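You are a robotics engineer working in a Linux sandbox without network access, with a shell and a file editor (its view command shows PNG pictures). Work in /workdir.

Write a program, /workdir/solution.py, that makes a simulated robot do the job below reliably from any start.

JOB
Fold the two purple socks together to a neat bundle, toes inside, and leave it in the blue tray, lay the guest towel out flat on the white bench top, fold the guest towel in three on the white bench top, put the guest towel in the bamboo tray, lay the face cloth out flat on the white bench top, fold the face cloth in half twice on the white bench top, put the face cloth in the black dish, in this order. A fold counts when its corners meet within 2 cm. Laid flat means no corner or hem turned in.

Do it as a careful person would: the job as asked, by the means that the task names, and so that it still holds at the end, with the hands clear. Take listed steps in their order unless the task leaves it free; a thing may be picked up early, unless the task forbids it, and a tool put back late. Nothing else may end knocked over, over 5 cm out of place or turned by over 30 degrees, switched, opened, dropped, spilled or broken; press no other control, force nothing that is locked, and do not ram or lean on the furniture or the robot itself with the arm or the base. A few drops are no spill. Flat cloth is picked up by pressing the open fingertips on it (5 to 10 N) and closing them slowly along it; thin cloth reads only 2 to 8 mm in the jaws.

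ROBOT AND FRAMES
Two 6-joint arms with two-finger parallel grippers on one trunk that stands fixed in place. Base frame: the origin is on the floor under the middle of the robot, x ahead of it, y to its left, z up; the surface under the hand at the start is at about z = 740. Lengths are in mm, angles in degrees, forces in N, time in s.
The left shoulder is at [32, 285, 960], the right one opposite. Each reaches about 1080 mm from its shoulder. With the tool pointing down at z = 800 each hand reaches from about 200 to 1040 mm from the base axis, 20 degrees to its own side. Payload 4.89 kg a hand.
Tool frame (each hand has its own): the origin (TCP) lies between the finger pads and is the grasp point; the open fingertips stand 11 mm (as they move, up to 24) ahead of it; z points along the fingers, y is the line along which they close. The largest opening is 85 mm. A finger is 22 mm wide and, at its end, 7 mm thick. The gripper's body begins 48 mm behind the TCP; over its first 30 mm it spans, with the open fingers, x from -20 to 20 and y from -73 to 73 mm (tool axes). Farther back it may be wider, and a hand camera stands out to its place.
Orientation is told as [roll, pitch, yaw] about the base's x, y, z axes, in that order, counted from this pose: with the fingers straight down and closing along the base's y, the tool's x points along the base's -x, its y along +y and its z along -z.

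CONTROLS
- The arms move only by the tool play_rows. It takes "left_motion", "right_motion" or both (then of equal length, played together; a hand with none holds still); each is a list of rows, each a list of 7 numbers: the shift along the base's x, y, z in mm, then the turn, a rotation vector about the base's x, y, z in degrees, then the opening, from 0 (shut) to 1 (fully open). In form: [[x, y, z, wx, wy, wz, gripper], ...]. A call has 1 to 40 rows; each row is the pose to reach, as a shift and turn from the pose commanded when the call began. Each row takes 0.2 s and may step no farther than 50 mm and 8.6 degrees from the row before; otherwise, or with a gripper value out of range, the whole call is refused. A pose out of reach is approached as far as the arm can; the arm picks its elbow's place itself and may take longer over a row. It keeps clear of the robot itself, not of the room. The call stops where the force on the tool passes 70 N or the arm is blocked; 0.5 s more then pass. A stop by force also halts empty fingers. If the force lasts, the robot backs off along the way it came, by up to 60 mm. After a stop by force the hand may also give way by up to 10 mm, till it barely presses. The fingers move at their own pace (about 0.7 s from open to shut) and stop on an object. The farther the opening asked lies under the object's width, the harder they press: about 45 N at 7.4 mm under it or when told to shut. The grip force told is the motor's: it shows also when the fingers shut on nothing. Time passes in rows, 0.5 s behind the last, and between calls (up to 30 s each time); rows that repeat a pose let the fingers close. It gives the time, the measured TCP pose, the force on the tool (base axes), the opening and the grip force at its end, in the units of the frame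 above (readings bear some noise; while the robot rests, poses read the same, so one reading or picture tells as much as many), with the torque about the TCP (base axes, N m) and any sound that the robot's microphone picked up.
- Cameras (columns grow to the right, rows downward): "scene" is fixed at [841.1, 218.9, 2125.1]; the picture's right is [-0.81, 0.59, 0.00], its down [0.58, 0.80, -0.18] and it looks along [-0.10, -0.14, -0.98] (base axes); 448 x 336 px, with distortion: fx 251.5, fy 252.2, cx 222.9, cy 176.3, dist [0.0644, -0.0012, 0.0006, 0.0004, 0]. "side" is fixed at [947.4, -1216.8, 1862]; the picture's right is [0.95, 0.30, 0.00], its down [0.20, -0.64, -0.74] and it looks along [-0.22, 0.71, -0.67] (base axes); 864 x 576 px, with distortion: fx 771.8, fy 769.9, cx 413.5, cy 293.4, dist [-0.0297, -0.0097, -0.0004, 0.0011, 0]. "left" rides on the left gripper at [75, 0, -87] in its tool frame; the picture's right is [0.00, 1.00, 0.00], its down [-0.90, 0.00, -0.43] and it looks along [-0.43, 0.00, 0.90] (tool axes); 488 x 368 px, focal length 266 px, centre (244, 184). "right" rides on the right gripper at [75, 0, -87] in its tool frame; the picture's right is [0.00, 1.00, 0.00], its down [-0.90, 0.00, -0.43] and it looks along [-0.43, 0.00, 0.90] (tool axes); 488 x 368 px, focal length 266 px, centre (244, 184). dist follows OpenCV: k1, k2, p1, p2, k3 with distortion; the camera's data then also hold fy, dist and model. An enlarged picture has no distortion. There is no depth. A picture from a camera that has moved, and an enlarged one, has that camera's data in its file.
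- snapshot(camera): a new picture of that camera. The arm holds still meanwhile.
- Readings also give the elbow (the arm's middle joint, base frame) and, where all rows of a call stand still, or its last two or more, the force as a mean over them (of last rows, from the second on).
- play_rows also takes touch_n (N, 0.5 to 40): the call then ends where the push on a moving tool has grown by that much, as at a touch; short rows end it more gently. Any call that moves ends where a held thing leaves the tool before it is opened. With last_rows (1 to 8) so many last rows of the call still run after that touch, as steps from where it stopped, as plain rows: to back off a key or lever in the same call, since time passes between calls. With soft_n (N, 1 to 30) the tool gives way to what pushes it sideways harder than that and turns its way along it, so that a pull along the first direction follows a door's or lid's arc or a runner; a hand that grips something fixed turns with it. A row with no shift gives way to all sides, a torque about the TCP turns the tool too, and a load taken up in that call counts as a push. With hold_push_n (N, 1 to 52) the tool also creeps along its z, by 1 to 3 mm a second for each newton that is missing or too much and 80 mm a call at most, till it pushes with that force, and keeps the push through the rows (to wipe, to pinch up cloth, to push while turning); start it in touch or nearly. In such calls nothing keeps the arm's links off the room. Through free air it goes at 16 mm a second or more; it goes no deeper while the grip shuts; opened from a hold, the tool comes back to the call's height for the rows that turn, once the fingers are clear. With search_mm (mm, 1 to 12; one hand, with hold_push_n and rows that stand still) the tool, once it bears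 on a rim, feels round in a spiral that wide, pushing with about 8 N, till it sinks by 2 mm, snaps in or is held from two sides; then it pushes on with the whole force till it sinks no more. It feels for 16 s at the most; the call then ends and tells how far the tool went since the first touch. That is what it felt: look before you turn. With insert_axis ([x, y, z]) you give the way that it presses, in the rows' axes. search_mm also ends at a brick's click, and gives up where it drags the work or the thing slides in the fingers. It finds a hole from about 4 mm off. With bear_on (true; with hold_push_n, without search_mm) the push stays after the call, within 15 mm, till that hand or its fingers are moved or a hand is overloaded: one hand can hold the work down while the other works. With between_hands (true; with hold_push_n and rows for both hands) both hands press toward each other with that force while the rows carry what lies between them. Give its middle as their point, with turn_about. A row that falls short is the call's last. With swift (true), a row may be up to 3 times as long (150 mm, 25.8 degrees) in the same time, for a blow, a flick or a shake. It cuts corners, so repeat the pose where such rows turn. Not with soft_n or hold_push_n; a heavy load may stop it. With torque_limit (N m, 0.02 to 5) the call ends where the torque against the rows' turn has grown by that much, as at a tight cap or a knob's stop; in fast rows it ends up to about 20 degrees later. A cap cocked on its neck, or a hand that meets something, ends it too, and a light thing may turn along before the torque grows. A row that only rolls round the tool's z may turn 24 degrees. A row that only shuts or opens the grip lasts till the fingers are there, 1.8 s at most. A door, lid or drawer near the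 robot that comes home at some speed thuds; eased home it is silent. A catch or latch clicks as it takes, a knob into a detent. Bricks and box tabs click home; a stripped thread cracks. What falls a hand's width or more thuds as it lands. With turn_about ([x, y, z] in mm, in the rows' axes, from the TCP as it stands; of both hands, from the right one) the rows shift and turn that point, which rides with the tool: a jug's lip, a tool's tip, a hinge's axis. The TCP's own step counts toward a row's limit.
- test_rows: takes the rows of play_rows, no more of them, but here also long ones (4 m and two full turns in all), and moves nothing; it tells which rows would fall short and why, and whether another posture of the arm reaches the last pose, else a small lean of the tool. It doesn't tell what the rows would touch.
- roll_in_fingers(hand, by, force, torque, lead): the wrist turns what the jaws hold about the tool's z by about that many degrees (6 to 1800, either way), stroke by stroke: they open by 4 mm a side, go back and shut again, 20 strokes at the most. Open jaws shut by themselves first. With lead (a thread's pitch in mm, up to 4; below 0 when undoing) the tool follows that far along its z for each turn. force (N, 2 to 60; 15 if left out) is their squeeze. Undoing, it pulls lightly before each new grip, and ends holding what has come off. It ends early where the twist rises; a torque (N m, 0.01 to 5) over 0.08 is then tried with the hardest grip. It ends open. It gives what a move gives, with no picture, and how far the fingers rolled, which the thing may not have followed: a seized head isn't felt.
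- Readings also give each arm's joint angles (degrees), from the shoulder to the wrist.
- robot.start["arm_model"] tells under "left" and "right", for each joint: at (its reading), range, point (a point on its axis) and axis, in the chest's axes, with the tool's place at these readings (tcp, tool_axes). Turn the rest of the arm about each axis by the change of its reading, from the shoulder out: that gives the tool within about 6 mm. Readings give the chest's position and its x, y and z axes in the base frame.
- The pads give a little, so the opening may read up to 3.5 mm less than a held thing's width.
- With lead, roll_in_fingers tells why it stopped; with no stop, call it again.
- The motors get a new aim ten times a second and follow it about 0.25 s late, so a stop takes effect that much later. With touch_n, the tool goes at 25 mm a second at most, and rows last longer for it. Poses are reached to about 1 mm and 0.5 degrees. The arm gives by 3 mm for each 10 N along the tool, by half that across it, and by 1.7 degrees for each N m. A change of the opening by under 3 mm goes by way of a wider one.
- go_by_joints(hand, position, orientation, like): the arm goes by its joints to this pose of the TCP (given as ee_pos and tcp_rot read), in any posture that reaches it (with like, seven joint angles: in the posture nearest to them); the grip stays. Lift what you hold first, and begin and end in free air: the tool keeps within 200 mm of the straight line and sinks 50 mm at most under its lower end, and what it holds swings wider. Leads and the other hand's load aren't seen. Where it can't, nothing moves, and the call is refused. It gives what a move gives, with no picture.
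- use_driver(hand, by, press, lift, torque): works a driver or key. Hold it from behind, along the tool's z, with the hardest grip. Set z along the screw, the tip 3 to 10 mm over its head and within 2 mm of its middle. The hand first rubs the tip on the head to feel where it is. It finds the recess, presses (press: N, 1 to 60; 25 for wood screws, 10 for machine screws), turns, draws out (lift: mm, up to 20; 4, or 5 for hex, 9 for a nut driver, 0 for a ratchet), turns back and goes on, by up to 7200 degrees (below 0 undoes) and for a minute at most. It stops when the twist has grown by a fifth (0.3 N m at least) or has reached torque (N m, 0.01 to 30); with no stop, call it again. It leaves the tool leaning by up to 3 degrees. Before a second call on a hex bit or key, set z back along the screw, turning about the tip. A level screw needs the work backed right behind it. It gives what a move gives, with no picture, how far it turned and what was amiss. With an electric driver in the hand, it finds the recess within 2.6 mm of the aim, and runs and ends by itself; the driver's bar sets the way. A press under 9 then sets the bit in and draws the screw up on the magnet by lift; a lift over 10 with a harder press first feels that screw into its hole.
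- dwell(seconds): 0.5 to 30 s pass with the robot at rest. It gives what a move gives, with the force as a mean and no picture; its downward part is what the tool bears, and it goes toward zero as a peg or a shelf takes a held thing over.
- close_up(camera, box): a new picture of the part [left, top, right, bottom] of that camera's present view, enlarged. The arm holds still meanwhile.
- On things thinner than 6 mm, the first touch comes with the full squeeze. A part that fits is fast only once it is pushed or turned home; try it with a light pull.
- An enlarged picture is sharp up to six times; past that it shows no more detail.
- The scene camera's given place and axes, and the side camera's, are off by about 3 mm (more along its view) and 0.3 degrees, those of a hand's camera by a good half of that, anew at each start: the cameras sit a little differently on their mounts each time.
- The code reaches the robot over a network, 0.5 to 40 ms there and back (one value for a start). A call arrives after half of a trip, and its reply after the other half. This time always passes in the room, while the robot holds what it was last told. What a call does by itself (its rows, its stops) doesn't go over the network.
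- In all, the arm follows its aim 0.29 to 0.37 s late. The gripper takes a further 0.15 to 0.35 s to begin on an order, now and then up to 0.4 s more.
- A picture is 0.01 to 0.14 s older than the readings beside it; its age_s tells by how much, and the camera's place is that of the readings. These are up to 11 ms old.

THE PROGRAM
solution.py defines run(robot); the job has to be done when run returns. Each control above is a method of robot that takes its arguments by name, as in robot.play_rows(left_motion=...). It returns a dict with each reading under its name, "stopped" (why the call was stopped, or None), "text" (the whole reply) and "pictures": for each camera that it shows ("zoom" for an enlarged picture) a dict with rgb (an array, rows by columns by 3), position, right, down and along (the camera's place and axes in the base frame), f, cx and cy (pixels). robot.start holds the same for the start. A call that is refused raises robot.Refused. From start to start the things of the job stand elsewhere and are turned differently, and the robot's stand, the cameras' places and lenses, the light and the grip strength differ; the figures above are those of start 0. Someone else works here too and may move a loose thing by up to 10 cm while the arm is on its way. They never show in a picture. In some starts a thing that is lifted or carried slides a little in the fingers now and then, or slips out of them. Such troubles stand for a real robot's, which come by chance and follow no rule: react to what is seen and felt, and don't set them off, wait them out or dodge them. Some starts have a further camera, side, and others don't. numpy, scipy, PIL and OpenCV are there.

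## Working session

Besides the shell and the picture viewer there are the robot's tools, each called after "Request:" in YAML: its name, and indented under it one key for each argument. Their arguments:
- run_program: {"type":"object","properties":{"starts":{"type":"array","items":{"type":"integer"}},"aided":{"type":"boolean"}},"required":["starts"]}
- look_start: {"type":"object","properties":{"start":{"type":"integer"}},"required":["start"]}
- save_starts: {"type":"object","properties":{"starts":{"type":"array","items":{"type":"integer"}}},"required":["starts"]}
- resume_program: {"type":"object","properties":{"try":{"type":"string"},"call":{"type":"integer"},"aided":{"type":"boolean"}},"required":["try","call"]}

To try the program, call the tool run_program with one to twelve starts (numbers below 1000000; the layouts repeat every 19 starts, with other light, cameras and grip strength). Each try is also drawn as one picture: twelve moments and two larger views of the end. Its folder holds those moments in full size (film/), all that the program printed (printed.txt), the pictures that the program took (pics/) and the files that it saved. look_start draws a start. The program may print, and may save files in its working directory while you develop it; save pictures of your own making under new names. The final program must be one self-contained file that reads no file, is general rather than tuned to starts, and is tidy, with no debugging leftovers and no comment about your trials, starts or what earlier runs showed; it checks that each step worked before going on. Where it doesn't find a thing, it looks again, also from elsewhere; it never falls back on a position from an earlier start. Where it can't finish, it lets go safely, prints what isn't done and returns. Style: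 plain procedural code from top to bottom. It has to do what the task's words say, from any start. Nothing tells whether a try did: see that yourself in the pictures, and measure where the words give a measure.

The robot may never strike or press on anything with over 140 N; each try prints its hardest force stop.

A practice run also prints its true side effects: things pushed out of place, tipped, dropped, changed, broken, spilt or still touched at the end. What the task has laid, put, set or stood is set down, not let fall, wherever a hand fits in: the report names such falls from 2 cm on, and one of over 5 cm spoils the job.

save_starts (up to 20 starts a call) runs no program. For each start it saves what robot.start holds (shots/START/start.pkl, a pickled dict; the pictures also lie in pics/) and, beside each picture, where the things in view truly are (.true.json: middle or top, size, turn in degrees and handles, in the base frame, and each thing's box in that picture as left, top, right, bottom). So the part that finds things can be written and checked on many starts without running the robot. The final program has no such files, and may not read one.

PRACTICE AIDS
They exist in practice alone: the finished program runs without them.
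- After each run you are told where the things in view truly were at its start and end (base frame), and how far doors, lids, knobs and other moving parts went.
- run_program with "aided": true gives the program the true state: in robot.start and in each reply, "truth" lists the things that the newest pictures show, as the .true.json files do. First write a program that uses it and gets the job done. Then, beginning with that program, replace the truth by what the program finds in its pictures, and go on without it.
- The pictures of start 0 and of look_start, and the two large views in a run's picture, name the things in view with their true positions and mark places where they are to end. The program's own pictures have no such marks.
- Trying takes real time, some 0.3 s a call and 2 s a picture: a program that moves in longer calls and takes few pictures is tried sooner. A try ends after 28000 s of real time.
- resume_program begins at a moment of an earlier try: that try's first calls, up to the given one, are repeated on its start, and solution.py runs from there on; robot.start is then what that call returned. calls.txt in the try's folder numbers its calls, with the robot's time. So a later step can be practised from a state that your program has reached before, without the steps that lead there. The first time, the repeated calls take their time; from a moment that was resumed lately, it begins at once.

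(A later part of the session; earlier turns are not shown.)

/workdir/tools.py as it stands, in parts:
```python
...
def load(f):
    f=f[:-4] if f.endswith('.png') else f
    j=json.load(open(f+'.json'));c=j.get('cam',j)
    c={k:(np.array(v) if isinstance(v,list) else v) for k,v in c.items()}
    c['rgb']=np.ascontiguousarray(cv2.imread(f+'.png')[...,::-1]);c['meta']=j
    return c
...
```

```bash
cd /workdir; cat src/see.py src/grip.py
```

```text
# ---------------------------------------------------------------- pictures

def project(picture, points):
    d = np.asarray(points, float) - picture['position']
    depth = np.maximum(d @ picture['along'], 1e-3)
    x, y = np.clip(d @ picture['right'] / depth, -9, 9), np.clip(d @ picture['down'] / depth, -9, 9)
    return np.stack([picture['cx'] + picture['f'] * x, picture['cy'] + picture['f'] * y], -1) - 0.5


def balance(picture, hand):
    """Scale a picture's colours so that the bench top is white."""
    rgb = picture['rgb'].astype(np.float32)
    if hand not in S['white']:
        pixels = rgb.reshape(-1, 3)
        grey = pixels.min(1)
        S['white'][hand] = np.median(pixels[grey >= np.percentile(grey, 88)], 0)
    picture['image'] = rgb / S['white'][hand]
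    return picture


def photo(hand, low=None, high=None, tag='p'):
    """A picture of the hand's camera: the whole view, or enlarged to the box between two points."""
    if low is None:
        reply = S['robot'].snapshot(camera=hand)
        picture = reply['pictures'][hand]
    else:
        pose = here(hand)
        frame = axes(pose)
        camera = {'position': pose[:3] + frame @ [75, 0, -87], 'right': frame[:, 1], 'down': frame @ [-0.903, 0, -0.43],
                  'along': frame @ [-0.43, 0, 0.903], 'f': 266, 'cx': 244, 'cy': 184}
        uv = project(camera, [[x, y, z] for x in (low[0], high[0]) for y in (low[1], high[1]) for z in (low[2], high[2])])
        full = np.array([488, 368])
        size = full * np.clip(np.max(np.ptp(uv, axis=0) / full), 0.2, 1)
        corner = np.clip((uv.min(0) + uv.max(0) - size) / 2, 0, full - size)
        reply = S['robot'].close_up(camera=hand, box=[int(v) for v in (*corner, *(corner + size))])
        picture = reply['pictures']['zoom']
    if reply.get('truth'): S['truth'] = reply['truth']  #D
    keep_picture(tag, dict(picture, white=S['white'].get(hand, np.zeros(3))))  #D
    return balance(dict(picture), hand)


def top_view(picture, height=2):
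    """The picture as a map of a level plane: one pixel a mm, rows along x, columns along y."""
    plane = np.array([[0, 1, MAP_X], [1, 0, MAP_Y], [0, 0, S['top'] + height]], float)
    plane[:, 2] -= picture['position']
    lens = np.array([[picture['f'], 0, picture['cx'] - 0.5], [0, picture['f'], picture['cy'] - 0.5], [0, 0, 1]])
    warp = lens @ np.array([picture['right'], picture['down'], picture['along']]) @ plane
    view = cv2.warpPerspective(picture['image'], warp, MAP_SHAPE[::-1], flags=cv2.INTER_LINEAR | cv2.WARP_INVERSE_MAP)
    rows, columns = np.ogrid[:MAP_SHAPE[0], :MAP_SHAPE[1]]
    view[warp[2, 0] * columns + warp[2, 1] * rows + warp[2, 2] <= 0] = 0
    return view


def colour_mask(image, kind, least=None):
    hsv = cv2.cvtColor(cv2.GaussianBlur(image, (0, 0), 0.8), cv2.COLOR_RGB2HSV)
    hue, saturation, value = np.moveaxis(hsv, -1, 0)
    if kind == 'black dish':
        return (value > 0.01) & (value < 0.36) & (saturation < 0.3)
    low, high, pale, dark = COLOURS[kind]
    return (hue > low) & (hue < high) & (saturation > (least or pale)) & (value > dark)


def disc(radius):
    return cv2.getStructuringElement(cv2.MORPH_ELLIPSE, (2 * radius + 1,) * 2)


def blobs(mask, least=300):
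    """The connected parts of a mask, without specks and holes, largest first."""
    mask = cv2.morphologyEx(mask.astype(np.uint8), cv2.MORPH_CLOSE, disc(1))
    mask = cv2.morphologyEx(mask, cv2.MORPH_OPEN, disc(1))
    contours = cv2.findContours(mask, cv2.RETR_EXTERNAL, cv2.CHAIN_APPROX_NONE)[0]
    contours = sorted((c for c in contours if cv2.contourArea(c) >= least), key=cv2.contourArea, reverse=True)
    return [cv2.drawContours(np.zeros_like(mask), [c], 0, 1, -1).astype(bool) for c in contours]


def points_of(mask):
    return np.argwhere(mask) + vec(MAP_X, MAP_Y)


def cells(points):
    index = np.clip(np.round(np.asarray(points) - [MAP_X, MAP_Y]).astype(int), 0, np.array(MAP_SHAPE) - 1)
    return index[..., 0], index[..., 1]


def outline(mask):
    """The mask's border as points 1 mm apart, running anticlockwise."""
    contour = max(cv2.findContours(mask.astype(np.uint8), cv2.RETR_EXTERNAL, cv2.CHAIN_APPROX_NONE)[0], key=len)
    line = gaussian_filter1d(contour[:, 0, ::-1] + vec(MAP_X, MAP_Y), 1.5, axis=0, mode='wrap')
    if np.sum(line[:, 0] * np.roll(line[:, 1], -1) - line[:, 1] * np.roll(line[:, 0], -1)) < 0:
        line = line[::-1]
    line = np.vstack([line, line[:1]])
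    run = vec(0, np.cumsum(np.linalg.norm(np.diff(line, axis=0), axis=1)))
    return np.stack([np.interp(np.arange(int(run[-1])), run, line[:, k]) for k in (0, 1)], 1)


def turning(line, span=20):
    """By how many degrees the outline turns outward at each point."""
    before, after = line - np.roll(line, span, 0), np.roll(line, -span, 0) - line
    return wrap(np.degrees(np.arctan2(after[:, 1], after[:, 0]) - np.arctan2(before[:, 1], before[:, 0])))


def inward_at(line, index, span=28):
    chord = line[(index + span) % len(line)] - line[index - span]
    return unit(perp(chord))


def sharpest_near(line, index, reach=12):
    near = np.arange(index - reach, index + reach + 1) % len(line)
    return int(near[np.argmax(turning(line, 10)[near])])


def corners_of(mask):
    """The outline's corners, each with its flaw: next to 0 for a sharp right angle between straight hems."""
    line = outline(mask)
    turn = turning(line)
    found = []
    for peak in np.nonzero((turn > 35) & (turn == maximum_filter1d(turn, 41, mode='wrap')))[0]:
        index = sharpest_near(line, peak, 6)
        sides, crooked = [], 0
        for way in (1, -1):
            points = line[(index + way * np.arange(7, 50)) % len(line)]
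            middle = points.mean(0)
            along = np.linalg.svd(points - middle)[2][0]
            along *= np.sign(along @ (points[-1] - points[0]))
            crooked = max(crooked, np.std((points - middle) @ perp(along)))
            sides.append((middle, along))
        (a, u), (b, v) = sides
        meet = a + u * ((b - a) @ perp(v)) / (u @ perp(v) or 1e-9)
        blunt = np.linalg.norm(line - meet, axis=1).min()
        angle = np.degrees(np.arccos(np.clip(u @ v, -1, 1)))
        flaw = abs(angle - 90) / 12 + max(0, crooked - 0.4) + min(max(0, blunt - 2.5) / 2, 5)
        found.append({'at': meet if blunt < 5 else line[index], 'inward': inward_at(line, index), 'flaw': flaw, 'index': index})
    return found


def placed(shape, fit):
    """Points given in a thing's own axes, as they lie on the bench."""
    along = toward(fit['turn'])
    return fit['middle'] + np.asarray(shape, float) @ np.array([along, fit['mirror'] * perp(along)])


def filled(polygon):
    corners = np.int32((np.asarray(polygon) - [MAP_X, MAP_Y])[:, ::-1] * 16)
    return cv2.fillPoly(np.zeros(MAP_SHAPE, np.uint8), [corners], 1, shift=4).astype(bool)


def rectangle(size):
    return np.array([(-1, -1), (1, -1), (1, 1), (-1, 1)]) * np.array(size[:2]) / 2


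def fit_shape(mask, shape, turns, mirrors=(1,)):
    """Where a shape covers a mask best, and the share of it that is covered."""
    radius = 4 * int(np.linalg.norm(shape, axis=1).max() / 4 + 5)
    field = np.pad(mask.astype(np.float32), radius + 8)

    def best(part, scale, turns, mirror):
        results = []
        for turn in turns:
            corners = (placed(shape, {'middle': radius, 'turn': turn, 'mirror': mirror}) / scale)[:, ::-1]
            stamp = cv2.fillPoly(np.zeros((2 * radius // scale + 1,) * 2, np.uint8), [np.int32(corners * 16)], 1, shift=4)
            stamp = np.float32(2.0 * stamp - cv2.dilate(stamp, disc(12 // scale)))
            _, score, _, where = cv2.minMaxLoc(cv2.matchTemplate(part, stamp, cv2.TM_CCORR))
            results.append((score, where[1] * scale, where[0] * scale, turn, mirror))
        return max(results)

    coarse = cv2.blur(field, (4, 4))[::4, ::4]
    rough = sorted((best(coarse, 4, part, mirror) for mirror in mirrors for part in np.array_split(turns, len(mirrors))), reverse=True)
    fine = []
    for _, row, column, turn, mirror in rough[:len(mirrors)]:
        row, column = max(row - 8, 0), max(column - 8, 0)
        part = field[row:row + 2 * radius + 17, column:column + 2 * radius + 17]
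        score, down, right, turn, mirror = best(part, 1, turn + np.arange(-3, 3.1, 0.75), mirror)
        fine.append((score, row + down - 8, column + right - 8, turn, mirror))
    _, row, column, turn, mirror = max(fine)
    fit = {'middle': vec(row + MAP_X, column + MAP_Y), 'turn': float(turn), 'mirror': mirror}
    fit['share'] = float(np.mean(mask[filled(placed(shape, fit))] > 0))
    return fit


def look_pose(hand, xy, height=420):
    """A pose from which the hand's camera sees the bench round a point, most of it along x."""
    side = SIDE[hand]
    xy = vec(min(xy[0], 810), xy[1] + side * (0.27 * (height + 87) - 75))
    return in_reach(hand, vec(xy, S['top'] + height, -90 * side, 0, 0, 85))


def rest_pose(hand):
    return vec(660, 320 * SIDE[hand], S['top'] + 240, 0, 0, 10 * SIDE[hand] if hand == 'left' else 0, 85)


def see(hand, xy, radius, height=2, tag='see'):
    picture = photo(hand, vec(xy - radius, S['top']), vec(xy + radius, S['top'] + 20), tag)
    return top_view(picture, height)


def free_bench(margin=0):
    """The part of the bench top between the basket and the trays."""
    low, high = S['gap']
    return filled([(S['front'] - margin, low - margin), (1200, low - margin), (1200, high + margin), (S['front'] - margin, high + margin)])


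def mask_of(view, kind):
    parts = [part for part in blobs(colour_mask(view, kind), 1500) if np.sum(part & free_bench()) > 1000]
    return np.any(parts, 0) if parts else None


def look(kind, hand='left', height=420, at=None, tag='look'):
    """Look down on the free bench; the mask of the thing there, or None."""
    at = vec(810, S['middle'][1]) if at is None else at
    play({hand: [look_pose(hand, at, height)], OTHER[hand]: [rest_pose(OTHER[hand])]})
    mask = mask_of(top_view(photo(hand, tag='wide')), kind)
    if mask is None:
        return None
    points = points_of(mask)
    S['view'] = see(hand, (points.min(0) + points.max(0)) / 2, np.ptp(points, axis=0) / 2 + 25, tag=tag)
    return mask_of(S['view'], kind)


def survey(hands=HANDS):
    """Find the basket, the trays and the free part of the bench between them."""
    for x, y in ((745, 330), (790, 260), (700, 390)):
        poses = {'left': vec(x, y, S['top'] + 420, 0, 0, 15, 85), 'right': vec(x - 45, -y, S['top'] + 420, 0, 0, 0, 85)}
        play({hand: [in_reach(hand, poses[hand])] for hand in hands})
        missing = []
        for hand in hands:
            picture = photo(hand, tag='survey')
            for name, size in BOXES.items():
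                if (name == 'basket') != (hand == 'right'):
                    continue
                view = top_view(picture, size[2])
                mask = colour_mask(view, name)
                for inside in {'basket': SIZES, 'blue tray': ['sock'], 'bamboo tray': ['towel'], 'black dish': []}[name]:
                    mask |= colour_mask(view, inside)
                mask &= filled([(590, -620), (1200, -620), (1200, 640), (590, 640)])
                fit = fit_shape(np.any(blobs(mask) + [mask], 0), rectangle(size), np.arange(-24, 25, 4))
                log(name, fit)  #D
                if fit['share'] > 0.7:
                    S[name] = fit
                else:
                    missing.append(name)
            if hand == 'right' and 'front' not in S:
                bright = np.percentile(top_view(picture, 0)[60:220, 440:700].min(2), 70, axis=1)
                S['front'] = MAP_X + 60 + float(np.argmax(gaussian_filter1d(bright, 2, order=1)))
        if not missing:
            break
    check(not missing, 'cannot find the ' + ' or the '.join(missing))
    spans = {name: placed(rectangle(size), S[name])[:, 1] for name, size in BOXES.items()}
    S['gap'] = spans.pop('basket').max(), min(span.min() for span in spans.values())
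    S['middle'] = vec(S['front'] + 177, np.mean(S['gap']))
    log('front', S['front'], 'gap', S['gap'])  #D


# ---------------------------------------------------------------- gripping cloth

def raised(pose, by):
    return pose + vec(0, 0, by, 0, 0, 0, 0)


def nearest_yaw(inward, near):
    """The yaw next to a given one at which the jaws close along a direction."""
    return near + wrap(heading(inward) + 90 - near, 180)


def edge_grip(edge, inward, near, layers=1):
    """A pinch at a cloth's edge or corner; bite is how far in the inner finger stands."""
    opening, lip, still, tilt = S['pinch']
    return {'at': edge + inward * (lip + opening / 2), 'inward': inward, 'yaw': nearest_yaw(inward, near), 'opening': opening,
            'bite': lip + opening, 'height': 3 * layers, 'still': still, 'tilt': tilt * layers ** 0.5}


def grip_pose(hand, grip, height):
    """The pose for a pinch; where the arm has to lean, it keeps both fingertips level if it can."""
    outward = unit(grip['at'] - S['shoulder'][hand][:2])
    across = perp(grip['inward'])
    way = across * np.sign(across @ outward) if abs(across @ outward) > 0.4 else outward
    for angle in range(60):
        lean = way * angle + grip['inward'] * grip.get('tilt', 0)
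        pose = tip_pose(grip['at'], S['top'] + height, grip['yaw'], lean, grip['opening'])
        if arm_plane(hand, raised(pose, -5))[1] < 805:
            break
    return pose


def touch(hand, depth, push=3):
    """Lower the hand till it bears on something."""
    return not play({hand: [raised(here(hand), -depth)]}, step=6, touch_n=push)


def pinch(grips, press=2.3, push=3):
    """Press the open fingertips on the cloth and close them slowly along it."""
    poses = {hand: grip_pose(hand, grip, grip['height'] + 6) for hand, grip in grips.items()}
    ways = {hand: [rest_pose(hand)] * 2 for hand in HANDS if S['opening'][hand] > 0}
    ways.update({hand: [in_reach(hand, raised(pose, 90), 803), pose] for hand, pose in poses.items()})
    check(play(ways), 'the arm was stopped')
    ways = {}
    for hand, grip in grips.items():
        check(touch(hand, grip['height'] + 14, push), 'the fingers felt nothing')
        now, tip = here(hand), tip_of(hand)
        grip['felt'] = tip[2] + 0.3 * force(hand)[2] - S['top']
        log('touch', hand, tip, force(hand)[2], 'felt', grip['felt'], 'lean', now[4:6])  #D
        z = tip[2] - press + 0.3 * (force(hand)[2] - 2)
        slope = abs(axes(now)[2, 1]) * bool(grip.get('tilt'))
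        ways[hand] = []
        for k, part in enumerate((0, 0.25, 0.5, 0.75, 1, 1)):
            shut = grip['opening'] * min(part, 1 - 0.12)
            xy = tip[:2] + grip['inward'] * shut / 2 * grip.get('still', 0)
            ways[hand].append(tip_pose(xy, z + 0.01 * k + shut * slope * 0.5, now[3], now[4:6], grip['opening'] * (1 - part)))
    play(ways)
    for h in grips: log('PINCH', h, S['pinch'], 'f', force(h)[2], 'w', width(h), S['reply'][h + '_grasp_force'])  #D
    check(all(holds(hand) for hand in grips), 'the fingers shut on nothing')


def let_go(outward, opening=28, wipe=None):
    """Open the hands and draw them off over the ends that they held, which smooths those out."""
    wipe = S['wipe'] if wipe is None else wipe
    ways = {}
    for hand, way in outward.items():
        now, tip = here(hand), tip_of(hand)
        lift = max(0, 0.3 * force(hand)[2]) + 1.5
        opened = tip_pose(tip[:2], tip[2] + lift, now[3], now[4:6], opening)
        away = in_reach(hand, opened + vec(way * wipe, 1, 0, 0, 0, 0), 808)
        ways[hand] = [opened, raised(opened, 0.1), raised(opened, 0.2), away, in_reach(hand, raised(away, 70), 803)]
    play(ways, step=[48, 48, 48, 16, 40])


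def put_down():
    """Lower whatever the hands still hold onto the free bench, let go, and lift them clear."""
    for hand in HANDS:
        if S['opening'][hand] == 0 and holds(hand):
            tip = tip_of(hand)
            xy = np.clip(tip[:2], [S['front'] + 130, S['gap'][0] + 110], [860, S['gap'][1] - 110])
            yaw = here(hand)[3]
            play({hand: [tip_at(hand, xy, max(tip[2] - S['top'], 90), yaw), tip_at(hand, xy, 40, yaw)]}, step=40)
            let_go({hand: np.zeros(2)}, 60)
        pose = pose_of(hand, opening=85)
        pose[2] = max(pose[2], S['top'] + 180)
        play({hand: [in_reach(hand, pose), rest_pose(hand)]})


def fold(grips, targets, under):
    """Pinch edges and lay them over; targets maps each hand to where its edge ends and the way it then points."""
    pinch(grips)
    ways = {}
    for hand, grip in grips.items():
        edge, outward = targets[hand]
        start, end = tip_of(hand)[:2], edge - outward * (grip['bite'] - 2)
        yaw = grip['yaw'] + wrap(heading(outward) - heading(grip['inward']))
        rise = 0.4 * norm(end - start) + under
        ways[hand] = [tip_at(hand, start + (end - start) * part, max(rise * high, grip['felt']) + low, grip['yaw'] + (yaw - grip['yaw']) * part,
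                             -outward * S['back'] * part)
                      for part, high, low in ((0.08, 0.35, 8), (0.3, 0.85, 8), (0.5, 1, 8), (0.75, 0.8, 10), (0.93, 0.35, under + 10),
                                              (1, 0, under + 14))]
    carry(ways, 26)
    for hand in grips:
        touch(hand, under + 20, 2)
    log('laid', [tip_of(h) for h in grips])  #D
    let_go({hand: targets[hand][1] for hand in grips})
```

```bash
cd /workdir; cat src/socks.py src/flat.py src/e3.py src/dev.py
```

```text
# ---------------------------------------------------------------- the socks

def find_sock(mask, other=None):
    if other:
        mask = mask * np.where(filled(placed(SOCK, other)), 0.3, 1)
    return fit_shape(mask, SOCK, np.arange(0, 360, 4), (1, -1))


def overhang(mask, polygon):
    """How far a mask reaches beyond a polygon."""
    return float(cv2.distanceTransform((~filled(polygon)).astype(np.uint8), cv2.DIST_L2, 5)[mask].max())


def way_of(fit, direction):
    return placed(direction, fit) - fit['middle']


def stack_socks(upper, lower):
    """Lift one sock by the inner edge of its ends, stand its heel on the other one's and tip it over."""
    ends = sorted(([-150, -77], [157, -78]), key=lambda end: -placed(end, upper)[1])
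    ends = dict(zip(HANDS, ends))
    inward = {hand: way_of(upper, unit([0.3 * (end[0] > 0), 1])) for hand, end in ends.items()}
    grips = {hand: edge_grip(placed(end, upper), inward[hand], -90 * SIDE[hand]) for hand, end in ends.items()}
    pinch(grips)
    across = way_of(lower, [0, 1])
    flip = -1 if upper['mirror'] != lower['mirror'] else 1
    ways = {}
    for hand, end in ends.items():
        goal = way_of(lower, unit([0.3 * (end[0] > 0), 1]))
        last = placed(end, lower) + goal * (grips[hand]['bite'] - 2)
        yaw = grips[hand]['yaw'] + wrap(heading(goal * flip) - heading(inward[hand]))
        depth = 158 - grips[hand]['bite']
        heel = last + across * depth
        first = tip_of(hand)[:2]
        ways[hand] = [tip_at(hand, first + way_of(upper, [0, 0.5 * depth]), 0.8 * depth, grips[hand]['yaw']),
                      tip_at(hand, first + way_of(upper, [0, 0.6 * depth]), depth + 45, grips[hand]['yaw']),
                      tip_at(hand, heel + across * 10, depth + 45, yaw)]
        ways[hand] += [tip_at(hand, heel - across * depth * np.sin(angle), 8 + depth * np.cos(angle) - 14 * np.sin(2 * angle), yaw,
                              across * S['back'] * np.sin(angle))
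                       for angle in np.radians([0, 15, 35, 60, 88])]
    carry(ways, [36, 36, 36, 16, 16, 24, 24, 24])
    for hand in HANDS:
        touch(hand, 14, 2)
    let_go({hand: -across for hand in HANDS})


def edge_along(mask, through, direction, band=16):
    """The mask's last point on a line."""
    points = points_of(mask) - through
    run = points[np.abs(points @ perp(direction)) < band] @ direction
    check(len(run), 'the cloth is not where it should be')
    return through + direction * np.percentile(run, 99)


def fold_socks_at(mask, crease, direction, landing, layers, under):
    """Fold over what lies beyond a crease in one direction, so that it points in another."""
    for _ in range(3):
        edge = edge_along(mask, crease, direction)
        flap = (edge - crease) @ direction
        if flap < 35:
            return mask
        hand = 'left' if edge[1] > S['middle'][1] else 'right'
        grip = edge_grip(edge, -direction, 0, layers)
        log('fold', hand, edge, flap)  #D
        fold({hand: grip}, {hand: (crease + landing * (flap - under - 3 * layers), landing)}, under + 3 * layers)
        mask = look('sock', hand, 300, crease, 'fold')
    raise Retry('the socks did not stay folded')


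def bundle_socks():
    mask = look('sock', tag='socks')
    first = find_sock(mask)
    lower, upper = sorted((first, find_sock(mask, first)), key=lambda sock: sock['middle'][0])
    log('socks', lower, upper)  #D
    stack_socks(upper, lower)
    mask = look('sock', at=lower['middle'] + [60, 0], tag='stack')
    pair = find_sock(mask)
    log('stacked', pair, overhang(mask, placed(SOCK, pair)), mask.sum())  #D
    foot, leg = way_of(pair, [-0.868, -0.497]), way_of(pair, [0.905, -0.425])
    heel = placed([-5, 41], pair)
    if S['parts'] == 4:
        mask = fold_socks_at(mask, heel + foot * 112, foot, -foot, 2, 6)
        mask = fold_socks_at(mask, heel, foot, leg, 4, 6)
        mask = fold_socks_at(mask, heel + leg * 106, leg, -leg, 2, 18)
        return mask, leg
    mask = fold_socks_at(mask, heel + foot * 74, foot, way_of(pair, [1, -0.02]), 2, 6)
    mask = fold_socks_at(mask, heel + leg * 68, leg, way_of(pair, [-1, -0.02]), 2, 12)
    return mask, way_of(pair, [1, 0])


def stow_socks(mask, along):
    middle = points_of(mask).mean(0)
    inward = perp(along) if S['across'] else along
    grip = {'at': middle, 'inward': inward, 'yaw': nearest_yaw(inward, -80), 'opening': S['wide'], 'height': 34}
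    pinch({'left': grip}, press=4, push=6)
    tray = S['blue tray']
    yaw = tray['turn'] - 90
    carry({'left': [tip_at('left', middle, 130, grip['yaw'])]}, 30)
    near_view('bundle', vec(middle), 130)  #D
    carry({'left': [tip_at('left', tray['middle'], 130, yaw, (0, 22)), tip_at('left', tray['middle'], 45, yaw, (0, 22))]}, 36)
    touch('left', 40, 2)
    log('in tray', tip_of('left'))  #D
    let_go({'left': np.zeros(2)}, 80)
    play({'left': [vec(tray['middle'] + [0, -70], S['top'] + 240, -90, 0, 22, 85)]})
    see('left', tray['middle'], 110, tag='tray')


# ---------------------------------------------------------------- laying a cloth out flat

def take_from_basket(kind):
    hand, basket = 'right', S['basket']
    play({hand: [look_pose(hand, basket['middle'], 380)], 'left': [rest_pose('left')]})
    view = see(hand, basket['middle'], 190, 25, 'basket')
    inside = filled(placed(rectangle(BOXES['basket']), basket))
    parts = blobs(colour_mask(view, kind) & inside, 2000)
    check(parts, 'cannot find the ' + kind)
    others = np.any([colour_mask(view, other, 0.45) for other in SIZES if other != kind], 0)
    depth, free, wall = (cv2.distanceTransform(mask.astype(np.uint8), cv2.DIST_L2, 5) for mask in (parts[0], ~others, inside))
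    score = np.minimum(depth, 22) - 0.3 * np.maximum(0, depth - 26) - 0.5 * np.maximum(0, 55 - free) - 0.5 * np.maximum(0, 75 - wall)
    spread = cv2.GaussianBlur(parts[0].astype(np.float32), (0, 0), 40)
    xy = np.array(np.unravel_index(np.argmax(np.where(parts[0], score - 12 * spread, -99)), MAP_SHAPE)) + vec(MAP_X, MAP_Y)
    inward = perp(unit(points_of(parts[0]).mean(0) - xy))
    grip = {'at': xy, 'inward': inward, 'yaw': nearest_yaw(inward, 20), 'opening': 50, 'height': 60}
    play({hand: [grip_pose(hand, grip, 150)]})
    pinch({hand: grip}, 3, 6)
    return hand


def draw_out(hand, kind):
    """Lift the cloth till it hangs free, then draw its lower part along the bench."""
    side, front, y = SIDE[hand], S['front'], S['middle'][1]
    diagonal = norm(SIZES[kind])
    tip, lean = tip_of(hand), vec(10, -side * 25)
    start, end = vec(front + 100, y - side * 90), vec(front + 290, y + side * 175)
    low = max(diagonal - 390, 90)
    carry({hand: [tip_at(hand, np.minimum(tip[:2], [840, 900]), 0.6 * diagonal + 70, here(hand)[3]),
                  tip_at(hand, start, diagonal + 5, 0, lean), tip_at(hand, start, diagonal + 4, 0, lean)],
           OTHER[hand]: [rest_pose(OTHER[hand])] * 3})
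    carry({hand: [tip_at(hand, start + (end - start) * 0.8, low + 25, 0, lean), tip_at(hand, end, low, 0, lean)],
           OTHER[hand]: [rest_pose(OTHER[hand]), look_pose(OTHER[hand], vec(front + 190, y - side * 50), 330)]}, 34)
    mask = mask_of(see(OTHER[hand], vec(front + 190, y - side * 30), 190, 3, 'tip'), kind)
    check(mask is not None, 'the cloth is not on the bench')
    return mask, low


def corner_grip(hand, corner, near=None):
    return edge_grip(corner['at'], corner['inward'], -60 * SIDE[hand] if near is None else near)


def stretch(most):
    """Pull the hands apart till the cloth between them is taut; the distance between the grips."""
    ways = {hand: [here(hand) + vec(0, SIDE[hand] * most / 2, 0, 0, 0, 0, 0)] for hand in HANDS}
    taut = not play(ways, step=4, touch_n=2.5)
    span = norm(tip_of('left') - tip_of('right'))
    log('stretch', taut, span, force('left'), force('right'), width('left'), width('right'), S['reply']['stopped'])  #D
    check(all(holds(hand) for hand in HANDS), 'the cloth slipped')
    return span


def hold_apart(x, span, height, yaw, stretch=800):
    """Poses of both hands, either side of the middle of the free bench."""
    return {hand: tip_at(hand, vec(x, S['middle'][1] + SIDE[hand] * span / 2), height, yaw * SIDE[hand], (0, -15 * SIDE[hand]), 0, stretch)
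            for hand in HANDS}


def carry_apart(poses, step=40):
    carry({hand: [pose[hand] for pose in poses] for hand in HANDS}, step)


def spread(kind, span):
    """The hands hold opposite corners: let the other two hang, and trail them on the bench."""
    front, drop = S['front'], 0.8 * SIZES[kind][0]
    carry({hand: [tip_at(hand, tip_of(hand)[:2], max(tip_of(hand)[2] - S['top'], 150), here(hand)[3], here(hand)[4:6]),
                  hold_apart(front + 60, span, drop + 60, 0)[hand]] for hand in HANDS})
    span = stretch(norm(SIZES[kind]) - span) - 14
    overview('span', 'side', hi=(900, 260, 1100))  #D
    low = 95 if span > np.ptp(S['gap']) - 60 else 50
    carry_apart([hold_apart(front + x, span, height, 0) for x, height in ((60, drop + 30), (190, drop - 70), (310, low))], 32)


def take_neighbour(keeper, kind):
    """One hand keeps its corner of the spread cloth, the other takes the next corner along the short hem."""
    hand = OTHER[keeper]
    held = tip_of(keeper)
    spot = vec(held[0] - 20, S['middle'][1] + SIDE[hand] * 130)
    carry({hand: [tip_at(hand, spot, 90, 0), tip_at(hand, spot, 25, 0)]})
    let_go({hand: np.zeros(2)}, 50)
    guess = vec(held[0] - 150, held[1] + SIDE[hand] * 170)
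    play({hand: [look_pose(hand, guess + [0, SIDE[hand] * 30], 300)]})
    mask = mask_of(see(hand, guess, 170, 3, 'apex'), kind)
    check(mask is not None, 'the cloth is not on the bench')
    corners = [c for c in corners_of(mask) if 110 < norm(c['at'] - held[:2]) < SIZES[kind][0] + 10 and c['at'][0] < held[0] - 50]
    log('apex', held, corners)  #D
    check(corners, 'the next corner does not show')
    corner = min(corners, key=lambda c: c['at'][0] + 8 * c['flaw'])
    pinch({hand: corner_grip(hand, corner, -90 * SIDE[hand])})


def lay_down(kind):
    """The hands hold the ends of a short hem: let the cloth hang, then draw it onto the bench."""
    wide, long = SIZES[kind]
    front, bite = S['front'], sum(S['pinch'][:2]) * 0.7
    span = min(norm(tip_of('left') - tip_of('right')), wide - 2 * bite - 20)
    length = long - bite
    end = front + 12 + length
    yaw = 140 if end > 960 else -45
    carry({hand: [tip_at(hand, tip_of(hand)[:2] - [15, 0], 130, here(hand)[3], (0, -15 * SIDE[hand])),
                  hold_apart(front + 90, span, length + 40, yaw)[hand]] for hand in HANDS})
    span = stretch(wide - span) - 8
    overview('hold', 'side', lo=(480, -260, 740), hi=(900, 260, 1300))  #D
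    way = [(front - 35, length + 40), (front - 35, length - 50), (front + 60, length - 100), (end - 110, 55), (end - 25, 18), (end, 7)]
    carry_apart([hold_apart(x, span, height, yaw, 803) for x, height in way], [36, 30, 30, 36, 26, 14])
    log('laid', tip_of('left'), tip_of('right'), here('left'), force('left'), force('right'))  #D
    let_go({hand: unit([1, 0.6 * SIDE[hand]]) for hand in HANDS})


def flat_corners(mask, kind):
    """The four corners of a cloth that lies flat, or None."""
    corners = sorted(corners_of(mask), key=lambda c: c['flaw'])[:4]
    if len(corners) < 4 or corners[3]['flaw'] > 2.5:
        return None
    points = np.array([c['at'] for c in sorted(corners, key=lambda c: c['index'])])
    log('quad', np.linalg.norm(points - np.roll(points, 1, 0), axis=1), mask.sum(), filled(points).sum())  #D
    whole = mask.sum() > 0.75 * np.prod(SIZES[kind]) and np.sum(filled(points) ^ mask) < 0.04 * mask.sum()
    return points if whole else None


def short_hem(mask, kind):
    """The two corners of a short hem that lies clear and straight, the left one first; or None."""
    line = outline(mask)
    corners = [c for c in corners_of(mask) if c['flaw'] < 2.2 and c['at'][0] < 960]
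    hems = []
    for a in corners:
        for b in corners:
            length, run = norm(a['at'] - b['at']), (b['index'] - a['index']) % len(line)
            if abs(length / SIZES[kind][0] - 0.97) < 0.1 and run < 1.06 * length:
                hems.append(sorted((a, b), key=lambda c: -c['at'][1]))
    return min(hems, key=lambda hem: hem[0]['flaw'] + hem[1]['flaw'] + (hem[1]['at'][1] - hem[0]['at'][1]) / 60, default=None)


def take_corner(mask, last):
    """Pinch the clearest corner, away from where the cloth was last held."""
    low, high = S['gap']
    corners = [c for c in corners_of(mask) if low + 12 < c['at'][1] < high - 12 and S['front'] + 5 < c['at'][0] < 930]
    log('corners', corners)  #D
    check(corners, 'no corner shows')
    corner = min(corners, key=lambda c: c['flaw'] - (0 if last is None else norm(c['at'] - last) / 90))
    hand = 'left' if corner['at'][1] > S['middle'][1] else 'right'
    pinch({hand: corner_grip(hand, corner)})
    return hand


def unfold(hand, kind):
    """From one hand's hold: if that is a corner, get the next corner too and lay the cloth down."""
    mask, height = draw_out(hand, kind)
    held = tip_of(hand)[:2]
    corners = corners_of(mask)
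    tip = max(corners, key=lambda c: norm(c['at'] - held) - 6 * c['flaw'])
    length = norm(tip['at'] - held) + height - 20
    log('length', length, tip)  #D
    if length < norm(SIZES[kind]) - 95:
        return held
    other = OTHER[hand]
    if kind == 'cloth':
        line = outline(mask)
        index = min(((tip['index'] + k) % len(line) for k in (-75, 75)), key=lambda i: line[i][0] - SIDE[other] * line[i][1])
        tip = {'at': line[index], 'inward': inward_at(line, index, 20)}
        length -= 50
    pinch({other: corner_grip(other, tip)})
    spread(kind, length - 80)
    take_neighbour(hand, kind)
    lay_down(kind)
    return None


def lay_flat(kind):
    last, mask = None, None
    for attempt in range(S['rounds']):
        try:
            hem = mask is not None and short_hem(mask, kind)
            if hem:
                log('HEM', hem)  #D
                pinch({hand: corner_grip(hand, corner, (45 if kind == 'towel' else -135) * SIDE[hand]) for hand, corner in zip(HANDS, hem)})
                lay_down(kind)
            else:
                last = unfold(take_from_basket(kind) if mask is None else take_corner(mask, last), kind)
        except Retry as trouble:
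            log('RETRY', trouble)  #D
        if any(S['opening'][hand] == 0 for hand in HANDS):
            put_down()
        mask = look(kind)
        if mask is not None and flat_corners(mask, kind) is not None:
            log('FLAT', attempt)  #D
            return mask
    raise Retry('it does not lie flat')


def clear_socks():
    for _ in range(3):
        mask = look('sock', tag='left')
        if mask is None: return
        d = cv2.distanceTransform(mask.astype(np.uint8), cv2.DIST_L2, 5)
        p = np.array(np.unravel_index(np.argmax(d), MAP_SHAPE)) + vec(MAP_X, MAP_Y)
        try:
            pinch({'left': {'at': p, 'inward': vec(1, 0), 'yaw': -90, 'opening': 60, 'height': 34}}, 4, 6)
            carry({'left': [tip_at('left', p, 280, -90), tip_at('left', S['blue tray']['middle'], 280, -90, (0, 25)), tip_at('left', S['blue tray']['middle'], 60, -90, (0, 25))]})
            let_go({'left': np.zeros(2)}, 70)
        except Retry: put_down()

STARTS = [0, 1, 2, 3, 4, 5, 6, 7, 8, 11, 13, 16]
def run(robot):
    begin(robot)
    i = STARTS.index(start_id())
    S['pinch'] = [(36, -2, 0, 0), (32, 9, 1, 0), (26, 8, 1, 0), (36, -2, 1, 5)][i % 4]
    S['wipe'], S['back'] = [(45, 0), (0, 25), (0, 0)][i % 3]
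    S['parts'] = 3 + (i // 2) % 2 if i < 8 else 4 - (i // 2) % 2
    S['across'], S['wide'] = [(1, 85), (0, 85), (1, 60)][i // 4]
    S['rounds'] = 4
    kind = ['towel', 'cloth'][(i + i // 4) % 2]
    log({k: S[k] for k in ('pinch', 'wipe', 'back', 'parts', 'across', 'wide')}, kind)
    survey()
    try:
        stow_socks(*bundle_socks())
    except Exception as e:
        import traceback; log('SOCKS', traceback.format_exc()[-300:] if not isinstance(e, Retry) else e); put_down()
    clear_socks()
    try:
        lay_flat(kind)
    except Retry as e:
        log('END', e)

IDS = __IDS__
def start_id():
    p = S['robot'].start['left_ee_pos']
    return IDS.get(f'{p[0]:.0f},{p[1]:.0f}', -1)

def log(*a):
    def f(x):
        if isinstance(x, np.ndarray): return str(np.round(x, 1).tolist())
        if isinstance(x, (float, np.floating)): return f'{x:.1f}'
        if isinstance(x, (list, tuple)): return '[' + ', '.join(map(f, x)) + ']'
        if isinstance(x, dict): return '{' + ', '.join(f'{k}: {f(v)}' for k, v in x.items()) + '}'
        return str(x)
    with open('log.txt', 'a') as o:
        o.write(f"{S['reply']['time_s']:.0f}s/{time.time() - S['t0']:.0f}: " + ' '.join(map(f, a)) + '\n')

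def true(name):
    t = S.get('truth', [])
    return [x for x in t if x['name'] == name]

def keep_picture(tag, picture):
    import pickle
    S['n'] = S.get('n', 0) + 1
    name = f"k{S['n']:03d}_{tag}"
    cv2.imwrite(name + '.png', picture['rgb'][..., ::-1])
    import json
    json.dump({'cam': {k: np.asarray(v).tolist() for k, v in picture.items() if k != 'rgb'}, 'truth': S.get('truth'), 't': S['reply']['time_s'],
               'hands': {h: here(h).tolist() for h in HANDS}}, open(name + '.json', 'w'))
    return picture

def overview(tag, cam='side', lo=(560, -260, 740), hi=(1120, 260, 800)):
    if cam not in S:
        S[cam] = S['robot'].start.get('pictures', {}).get(cam) or S['robot'].snapshot(camera=cam)['pictures'][cam]
    c = S[cam]
    uv = project(c, [[x, y, z] for x in (lo[0], hi[0]) for y in (lo[1], hi[1]) for z in (lo[2], hi[2])])
    H, W = c['rgb'].shape[:2]
    return keep_picture(tag, S['robot'].close_up(camera=cam, box=[int(v) for v in (*np.maximum(uv.min(0), 0), *np.minimum(uv.max(0), [W, H]))])['pictures']['zoom'])

def near_view(tag, p, r=70, cam='side'):
    return overview(tag, cam, (p[0] - r, p[1] - r, 740), (p[0] + r, p[1] + r, 740 + r))

def dump_socks():
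    for s in sorted(true('purple sock'), key=lambda s: s['centre'][0]):
        c = np.array(s['corners']); ends = c[np.argsort(-c[:, 1])[:2]].mean(0); m = np.array(s['centre'])
        p = (ends + unit(m - ends) * 50)[:2]
        pinch({'left': (p, 0)})
        play({'left': [in_reach('left', q) for q in (vec(p, 1000, 0, 0, 0, 0), vec(716, 520, 1130, 0, 0, 25, 0), vec(716, 520, 830, 0, 0, 25, 0), vec(716, 520, 830, 0, 0, 25, 50), vec(750, 300, 900, 0, 0, 0, 50))]})
```

View /workdir/start0/pics/000_side.png

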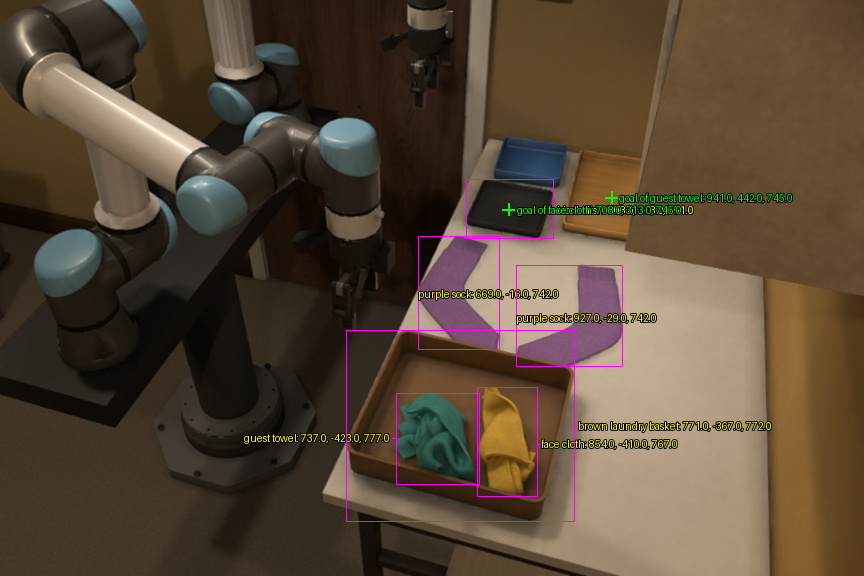

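```bash
cd /workdir; cat mock.py d3.py lab.py vs.py mont.py; ls runs; ls runs/006_start3; cat shots/0/pics/*scene*.true.json | python -c "import sys,json; d=json.load(sys.stdin); print(json.dumps(d)[:3500])"
```

```text
"""dry run: ideal arms, rendered flat shapes; checks code, reach and clearance"""
import sys,os,numpy as np,cv2,pickle,kin
from scipy.spatial.transform import Rotation as Rot
class Refused(Exception):pass
class Mock:
    Refused=Refused
    def __init__(s,start,scene):
        s.start=pickle.load(open(f'/workdir/shots/{start}/start.pkl','rb'));s.scene=scene;s.t=0;s.bad={};s.calls=0
        s.p={h:np.array(s.start[h+'_ee_pos'],float) for h in('left','right')};s.R={h:kin.R0.copy() for h in s.p};s.o={h:1. for h in s.p}
        s.q={h:kin.ik(h,s.p[h],s.R[h])[0] for h in s.p};s.f={h:0 for h in s.p}
    def reply(s,stopped=None,pics={}):
        r={'time_s':s.t,'stopped':stopped,'text':'','pictures':pics};s.calls+=1
        for h in s.p:
            q=s.q[h]
            r.update({h+'_ee_pos':s.p[h].tolist(),h+'_tcp_rot':Rot.from_matrix(s.R[h]@kin.R0).as_euler('xyz',degrees=True).tolist(),h+'_wrist_force':[0,0,s.f[h]],h+'_width':max(4,s.o[h]*85),h+'_grasp_force':40,h+'_joint angles':[q[0],q[1],0,q[2],q[3],q[4],q[5]]})
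        return r
    def note(s,k,v):
        import traceback
        w='>'.join(f.name for f in traceback.extract_stack() if f.filename=='sol' and f.name not in('play','carry','run','carry_apart'))
        s.bad[(w,k)]=min(v,s.bad.get((w,k),1e9))
    def play_rows(s,left_motion=None,right_motion=None,touch_n=None,**o):
        M={h:np.array(m) for h,m in(('left',left_motion),('right',right_motion)) if m};n=len(next(iter(M.values())));assert n<=40
        p0=dict(s.p);R0=dict(s.R);k=3 if o.get('swift') else 1
        for h in M:s.f[h]=0
        for i in range(n):
            for h,m in M.items():
                p=p0[h]+m[i,:3];R=Rot.from_rotvec(m[i,3:6],degrees=True).as_matrix()@R0[h]
                assert np.linalg.norm(p-s.p[h])<=50*k and np.degrees(Rot.from_matrix(R@s.R[h].T).magnitude())<=8.6*k,'step'
                s.p[h],s.R[h],s.o[h]=p,R,m[i,6];s.q[h],e=kin.ik(h,p,R,s.q[h],1)
                if e>2:s.note(h+' reach',-round(e))
                for c,a,b in kin.clear(h,s.q[h]):
                    if c<12 and not(a=='grip' and b in('basket','trays')):s.note(f'{h} {a} {b}',c)
            A,B=kin.body('left',s.q['left']),kin.body('right',s.q['right'])
            c,a,b=min((round(np.linalg.norm(u[0]-v[0])-u[1]-v[1]),a,b) for a,u in A.items() for b,v in B.items())
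            if c<25:s.note(f'arms {a} {b}',c)
            s.t+=.2
            if touch_n and any(m[-1,2]<-3 and (s.p[h]+s.R[h][:,2]*22)[2]<746+s.o[h]*40*abs(s.R[h][2,1])+9*abs(s.R[h][2,0]) or (m[-1,2]<-3 and i==n-1) for h,m in M.items()):
                for h in M:s.f[h]=2.5
                s.t+=.5;return s.reply('touch as much as')
        s.t+=.5;return s.reply()
    def dwell(s,seconds):s.t+=seconds;return s.reply()
    def pic(s,camera,box=(0,0,488,368)):
        h=camera if camera in s.p else 'left';R=s.R[h];z=488/(box[2]-box[0])
        c={'position':s.p[h]+R@[75,0,-87],'right':R[:,1],'down':R@[-.903,0,-.43],'along':R@[-.43,0,.903],'f':266*z,'cx':(244-box[0])*z,'cy':(184-box[1])*z}
        im=np.full((368,488,3),(40,25,20),np.uint8)
        import traceback
        where=[f.name for f in traceback.extract_stack() if f.filename=='sol']
        for poly,zz,col in s.scene(where):
            d=np.c_[poly,np.full(len(poly),740+zz)]-c['position'];dep=np.maximum(d@c['along'],30)
            uv=np.c_[c['cx']+c['f']*(d@c['right'])/dep,c['cy']+c['f']*(d@c['down'])/dep]-.5
            cv2.fillPoly(im,[np.int32(uv*16)],col,cv2.LINE_AA,4)
        return dict(c,rgb=im)
    def snapshot(s,camera):return s.reply(pics={camera:s.pic(camera)})
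    def close_up(s,camera,box):return s.reply(pics={'zoom':s.pic(camera,box if camera in s.p else (0,0,488,368))})
def rect(x,y,a,b,t=0):
    u=np.array([np.cos(np.radians(t)),np.sin(np.radians(t))]);return np.array([x,y])+np.array([(-a,-b),(a,-b),(a,b),(-a,b)])/2@np.array([u,[-u[1],u[0]]])
COL={'sock':(120,60,150),'towel':(40,130,120),'cloth':(200,155,50)}
BASE=[(rect(583+178+355*i,-562+149+297*j,356,298),0,(200,200,200)) for i in range(2) for j in range(4)]+[(rect(800,-370,335,300,3),65,(110,85,65)),(rect(708,313,180,180),22,(40,40,42)),(rect(716,530,170,170,3),32,(60,110,190)),(rect(940,435,210,340,-2),26,(170,128,70))]
def dry(start,scene,pre=None):
    os.makedirs('/tmp/dry',exist_ok=True);os.chdir('/tmp/dry');os.system('rm -f *')
    g={};exec(compile(open('/workdir/solution.py').read(),'sol','exec'),g)
    m=Mock(start,lambda w:BASE+scene(g,w))
    if pre:pre(g)
    g['run'](m)
    for k,v in m.bad.items():print('  !',k,v)
    print('sim s',round(m.t),'calls',m.calls);return g
from mock import *
import sys
def make(mirror):
    n={'sock':0,'look':0}
    def scene(g,w):
        P=g['placed'];o=[(rect(780,-420,150,100),25,COL['towel']),(rect(880,-350,60,160),25,COL['cloth'])]
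        A={'middle':np.array([670,0.]),'turn':100,'mirror':1};B={'middle':np.array([900,-20.]),'turn':80,'mirror':mirror}
        if 'bundle_socks' in w:
            n['sock']+=1;k=(n['sock']-1)//2;K=g['SOCK'].copy()
            if k==0:return o+[(P(K,A),2,COL['sock']),(P(K,B),2,COL['sock'])]
            if g['S']['parts']==4:
                if k>=2:K[:,0]=np.maximum(K[:,0],-100)
                if k>=3:K[:,0]=np.maximum(K[:,0],-10)
                if k>=4:K[:,0]=np.minimum(K[:,0],90)
            else:
                if k>=2:K[:,0]=np.maximum(K[:,0],-70)
                if k>=3:K[:,0]=np.minimum(K[:,0],60)
            return o+[(P(K,A),2,COL['sock'])]
        if 'lay_flat' in w and 'take_from_basket' not in w:
            f=[f for f in __import__('inspect').stack() if f.function=='lay_flat'][0].frame.f_locals;kind=f['kind'];a=f['attempt'];W,L=g['SIZES'][kind];c=COL[kind]
            t=g['tip_of']
            if 'draw_out' in w:
                h=[f for f in __import__('inspect').stack() if f.function=='draw_out'][0].frame.f_locals['hand'];p=t(h)[:2];u=np.array([-.58,-.81*g['SIDE'][h]]);v=np.array([-u[1],u[0]]);d=(180 if a==0 else np.hypot(W,L)-40-(t(h)[2]-740)+20)
                return o+[(np.array([p,p+u*(d-80)+v*80,p+u*d,p+u*(d-80)-v*80]),3,c)]
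            if 'take_neighbour' in w:
                h=[h for h in('left','right') if g['holds'](h)][0];p=t(h)[:2];s=g['SIDE'][h]
                return o+[(np.array([p,p+[-150,-s*140],p+[0,-s*300]]),3,c)]
            if a==0:return o+[(rect(760,0,200,150,30),2,c)]
            if a==1:
                r=rect(610+L/2,10,L,W);return o+[(np.vstack([r[0],r[1]-[60,0],r[1]+[0,60],r[2:]]),2,c)]
            return o+[(rect(610+L/2,10,L,W),2,c)]
        return o
    return scene
for s,m in ((0,1),(3,-1)):
    dry(s,make(m));print(open('/tmp/dry/log.txt').read()[:int(sys.argv[1])] if s==0 else ''.join(l for l in open('/tmp/dry/log.txt') if any(k in l for k in('RETRY','SOCKS','FLAT','END','HEM'))))
import numpy as np,cv2,glob,os
from tools import *
def src(*names):
    g={}
    exec(''.join(open(f'/workdir/src/{n}.py').read() for n in names).replace('__IDS__','{}'),g)
    g['S'].update(top=740.0,white={},shoulder={h:np.array([60,420*s,960.]) for h,s in(('left',1),('right',-1))})
    g['log']=lambda *a:None
    return g
def pic(f):
    p=load(f);w=p.get('white')
    if w is None or not np.any(w):
        px=p['rgb'].reshape(-1,3).astype(np.float32);gr=px.min(1);w=np.median(px[gr>np.percentile(gr,88)],0)
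    p['image']=p['rgb'].astype(np.float32)/np.asarray(w,np.float32)
    return p
def show(v,x=(560,1120),y=(-260,280),gain=210,flip=True):
    o=np.clip(v[x[0]-450:x[1]-450,y[0]+650:y[1]+650]*gain,0,255).astype(np.uint8)[...,::-1]
    return np.ascontiguousarray(o)
from lab import *
import sys,re
g=src('core','see')
def tv(f,x=(560,1120),y=(-260,280),h=3):
    p=pic(f);return show(g['top_view'](p,h),x,y)
def auto(f,kind,r=230):
    p=pic(f);v=g['top_view'](p,3);b=g['blobs'](g['colour_mask'](v,kind),1500)
    c=np.clip(np.argwhere(b[0]).mean(0) if b else [300,650],r,[800-r,1350-r]).astype(int)
    return np.ascontiguousarray(np.clip(v[c[0]-r:c[0]+r,c[1]-r:c[1]+r]*215,0,255).astype(np.uint8)[...,::-1])
def files(run,s,tags):
    return [f for f in sorted(glob.glob(f'/workdir/runs/{run}_start{s}/k*.png')) if re.fullmatch(tags,f[:-4].split('_')[-1])]
import sys,cv2,numpy as np
def mont(files,out,cols=4,w=None,labels=None):
    ims=[cv2.imread(f) if isinstance(f,str) else f for f in files]
    if w is None: w=ims[0].shape[1]
    h=int(ims[0].shape[0]*w/ims[0].shape[1])
    o=[]
    for i,m in enumerate(ims):
        m=cv2.resize(m,(w,h),interpolation=cv2.INTER_AREA if m.shape[1]>w else cv2.INTER_CUBIC)
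        t=labels[i] if labels else (files[i].split('/')[-1][:-4] if isinstance(files[i],str) else str(i))
        cv2.putText(m,t,(3,14),0,0.45,(0,0,0),3);cv2.putText(m,t,(3,14),0,0.45,(255,255,255),1)
        o.append(m)
    while len(o)%cols:o.append(np.zeros_like(o[0]))
    cv2.imwrite(out,np.vstack([np.hstack(o[i:i+cols]) for i in range(0,len(o),cols)]))
if __name__=='__main__':
    mont(sys.argv[4:],sys.argv[1],int(sys.argv[2]),int(sys.argv[3]))
002_start0
003_start0
003_start2
003_start3
003_start6
004_start12
004_start17
004_start2
004_start3
004_start4
004_start7
005_start0
005_start11
005_start13
005_start16
005_start3
005_start6
005_start7
005_start8
006_start0
006_start1
006_start11
006_start13
006_start16
006_start2
006_start3
006_start4
006_start5
006_start6
006_start7
006_start8
calls.txt
film
film.png
k001_survey.json
k001_survey.png
k002_survey.json
k002_survey.png
k003_wide.json
k003_wide.png
k004_socks.json
k004_socks.png
k005_wide.json
k005_wide.png
k006_left.json
k006_left.png
k007_wide.json
k007_wide.png
k008_left.json
k008_left.png
k009_wide.json
k009_wide.png
k010_basket.json
k010_basket.png
k011_tip.json
k011_tip.png
k012_wide.json
k012_wide.png
k013_look.json
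k013_look.png
k014_tip.json
k014_tip.png
k015_span.json
k015_span.png
k016_apex.json
k016_apex.png
k017_hold.json
k017_hold.png
k018_wide.json
k018_wide.png
k019_look.json
k019_look.png
k020_hold.json
k020_hold.png
k021_wide.json
k021_wide.png
k022_look.json
k022_look.png
log.txt
pics
printed.txt
solution.py
{"time_s": 0.0, "things": [{"name": "sock tray", "top": [716.0, 524.0, 745.0], "size": [160.0, 160.0], "yaw": -87.0}, {"name": "purple sock", "centre": [669.0, -16.0, 742.0], "corners": [[724.0, -181.0, 745.0], [783.0, -167.0, 746.0], [688.0, 165.0, 742.0], [607.0, 176.0, 742.0]], "top_z": 750.0, "box": [191, 151, 253, 197]}, {"name": "purple sock", "centre": [927.0, -29.0, 742.0], "corners": [[883.0, -197.0, 745.0], [977.0, 167.0, 742.0], [898.0, 150.0, 745.0], [822.0, -187.0, 743.0]], "top_z": 749.0, "box": [167, 160, 206, 229]}, {"name": "guest towel", "centre": [737.0, -423.0, 777.0], "corners": [[727.0, -502.0, 784.0], [824.0, -490.0, 747.0], [761.0, -343.0, 751.0], [649.0, -359.0, 748.0]], "top_z": 826.0, "box": [150, 104, 191, 133]}, {"name": "white bench top", "top": [938.0, 33.0, 740.0], "size": [1190.0, 710.0], "yaw": -90.0}, {"name": "bath tray", "top": [941.0, 442.0, 745.0], "size": [330.0, 200.0], "yaw": -89.0}, {"name": "face cloth", "centre": [854.0, -410.0, 767.0], "corners": [[857.0, -510.0, 769.0], [899.0, -505.0, 756.0], [806.0, -272.0, 751.0], [785.0, -286.0, 747.0]], "top_z": 807.0, "box": [139, 118, 178, 147]}, {"name": "cloth dish", "top": [708.0, 313.0, 745.0], "size": [170.0, 170.0], "yaw": -90.0}, {"name": "brown laundry basket", "centre": [771.0, -367.0, 772.0], "size": [300.0, 335.0, 65.0], "yaw": -90.0, "tilt": 0, "foot_top_z": [740.0, 805.0], "box": [130, 90, 210, 166]}, {"name": "black dish", "centre": [708.0, 313.0, 751.0], "size": [180.0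, 180.0, 22.0], "yaw": -90.0, "tilt": 0, "foot_top_z": [740.0, 762.0], "box": [230, 199, 276, 246]}]}
```

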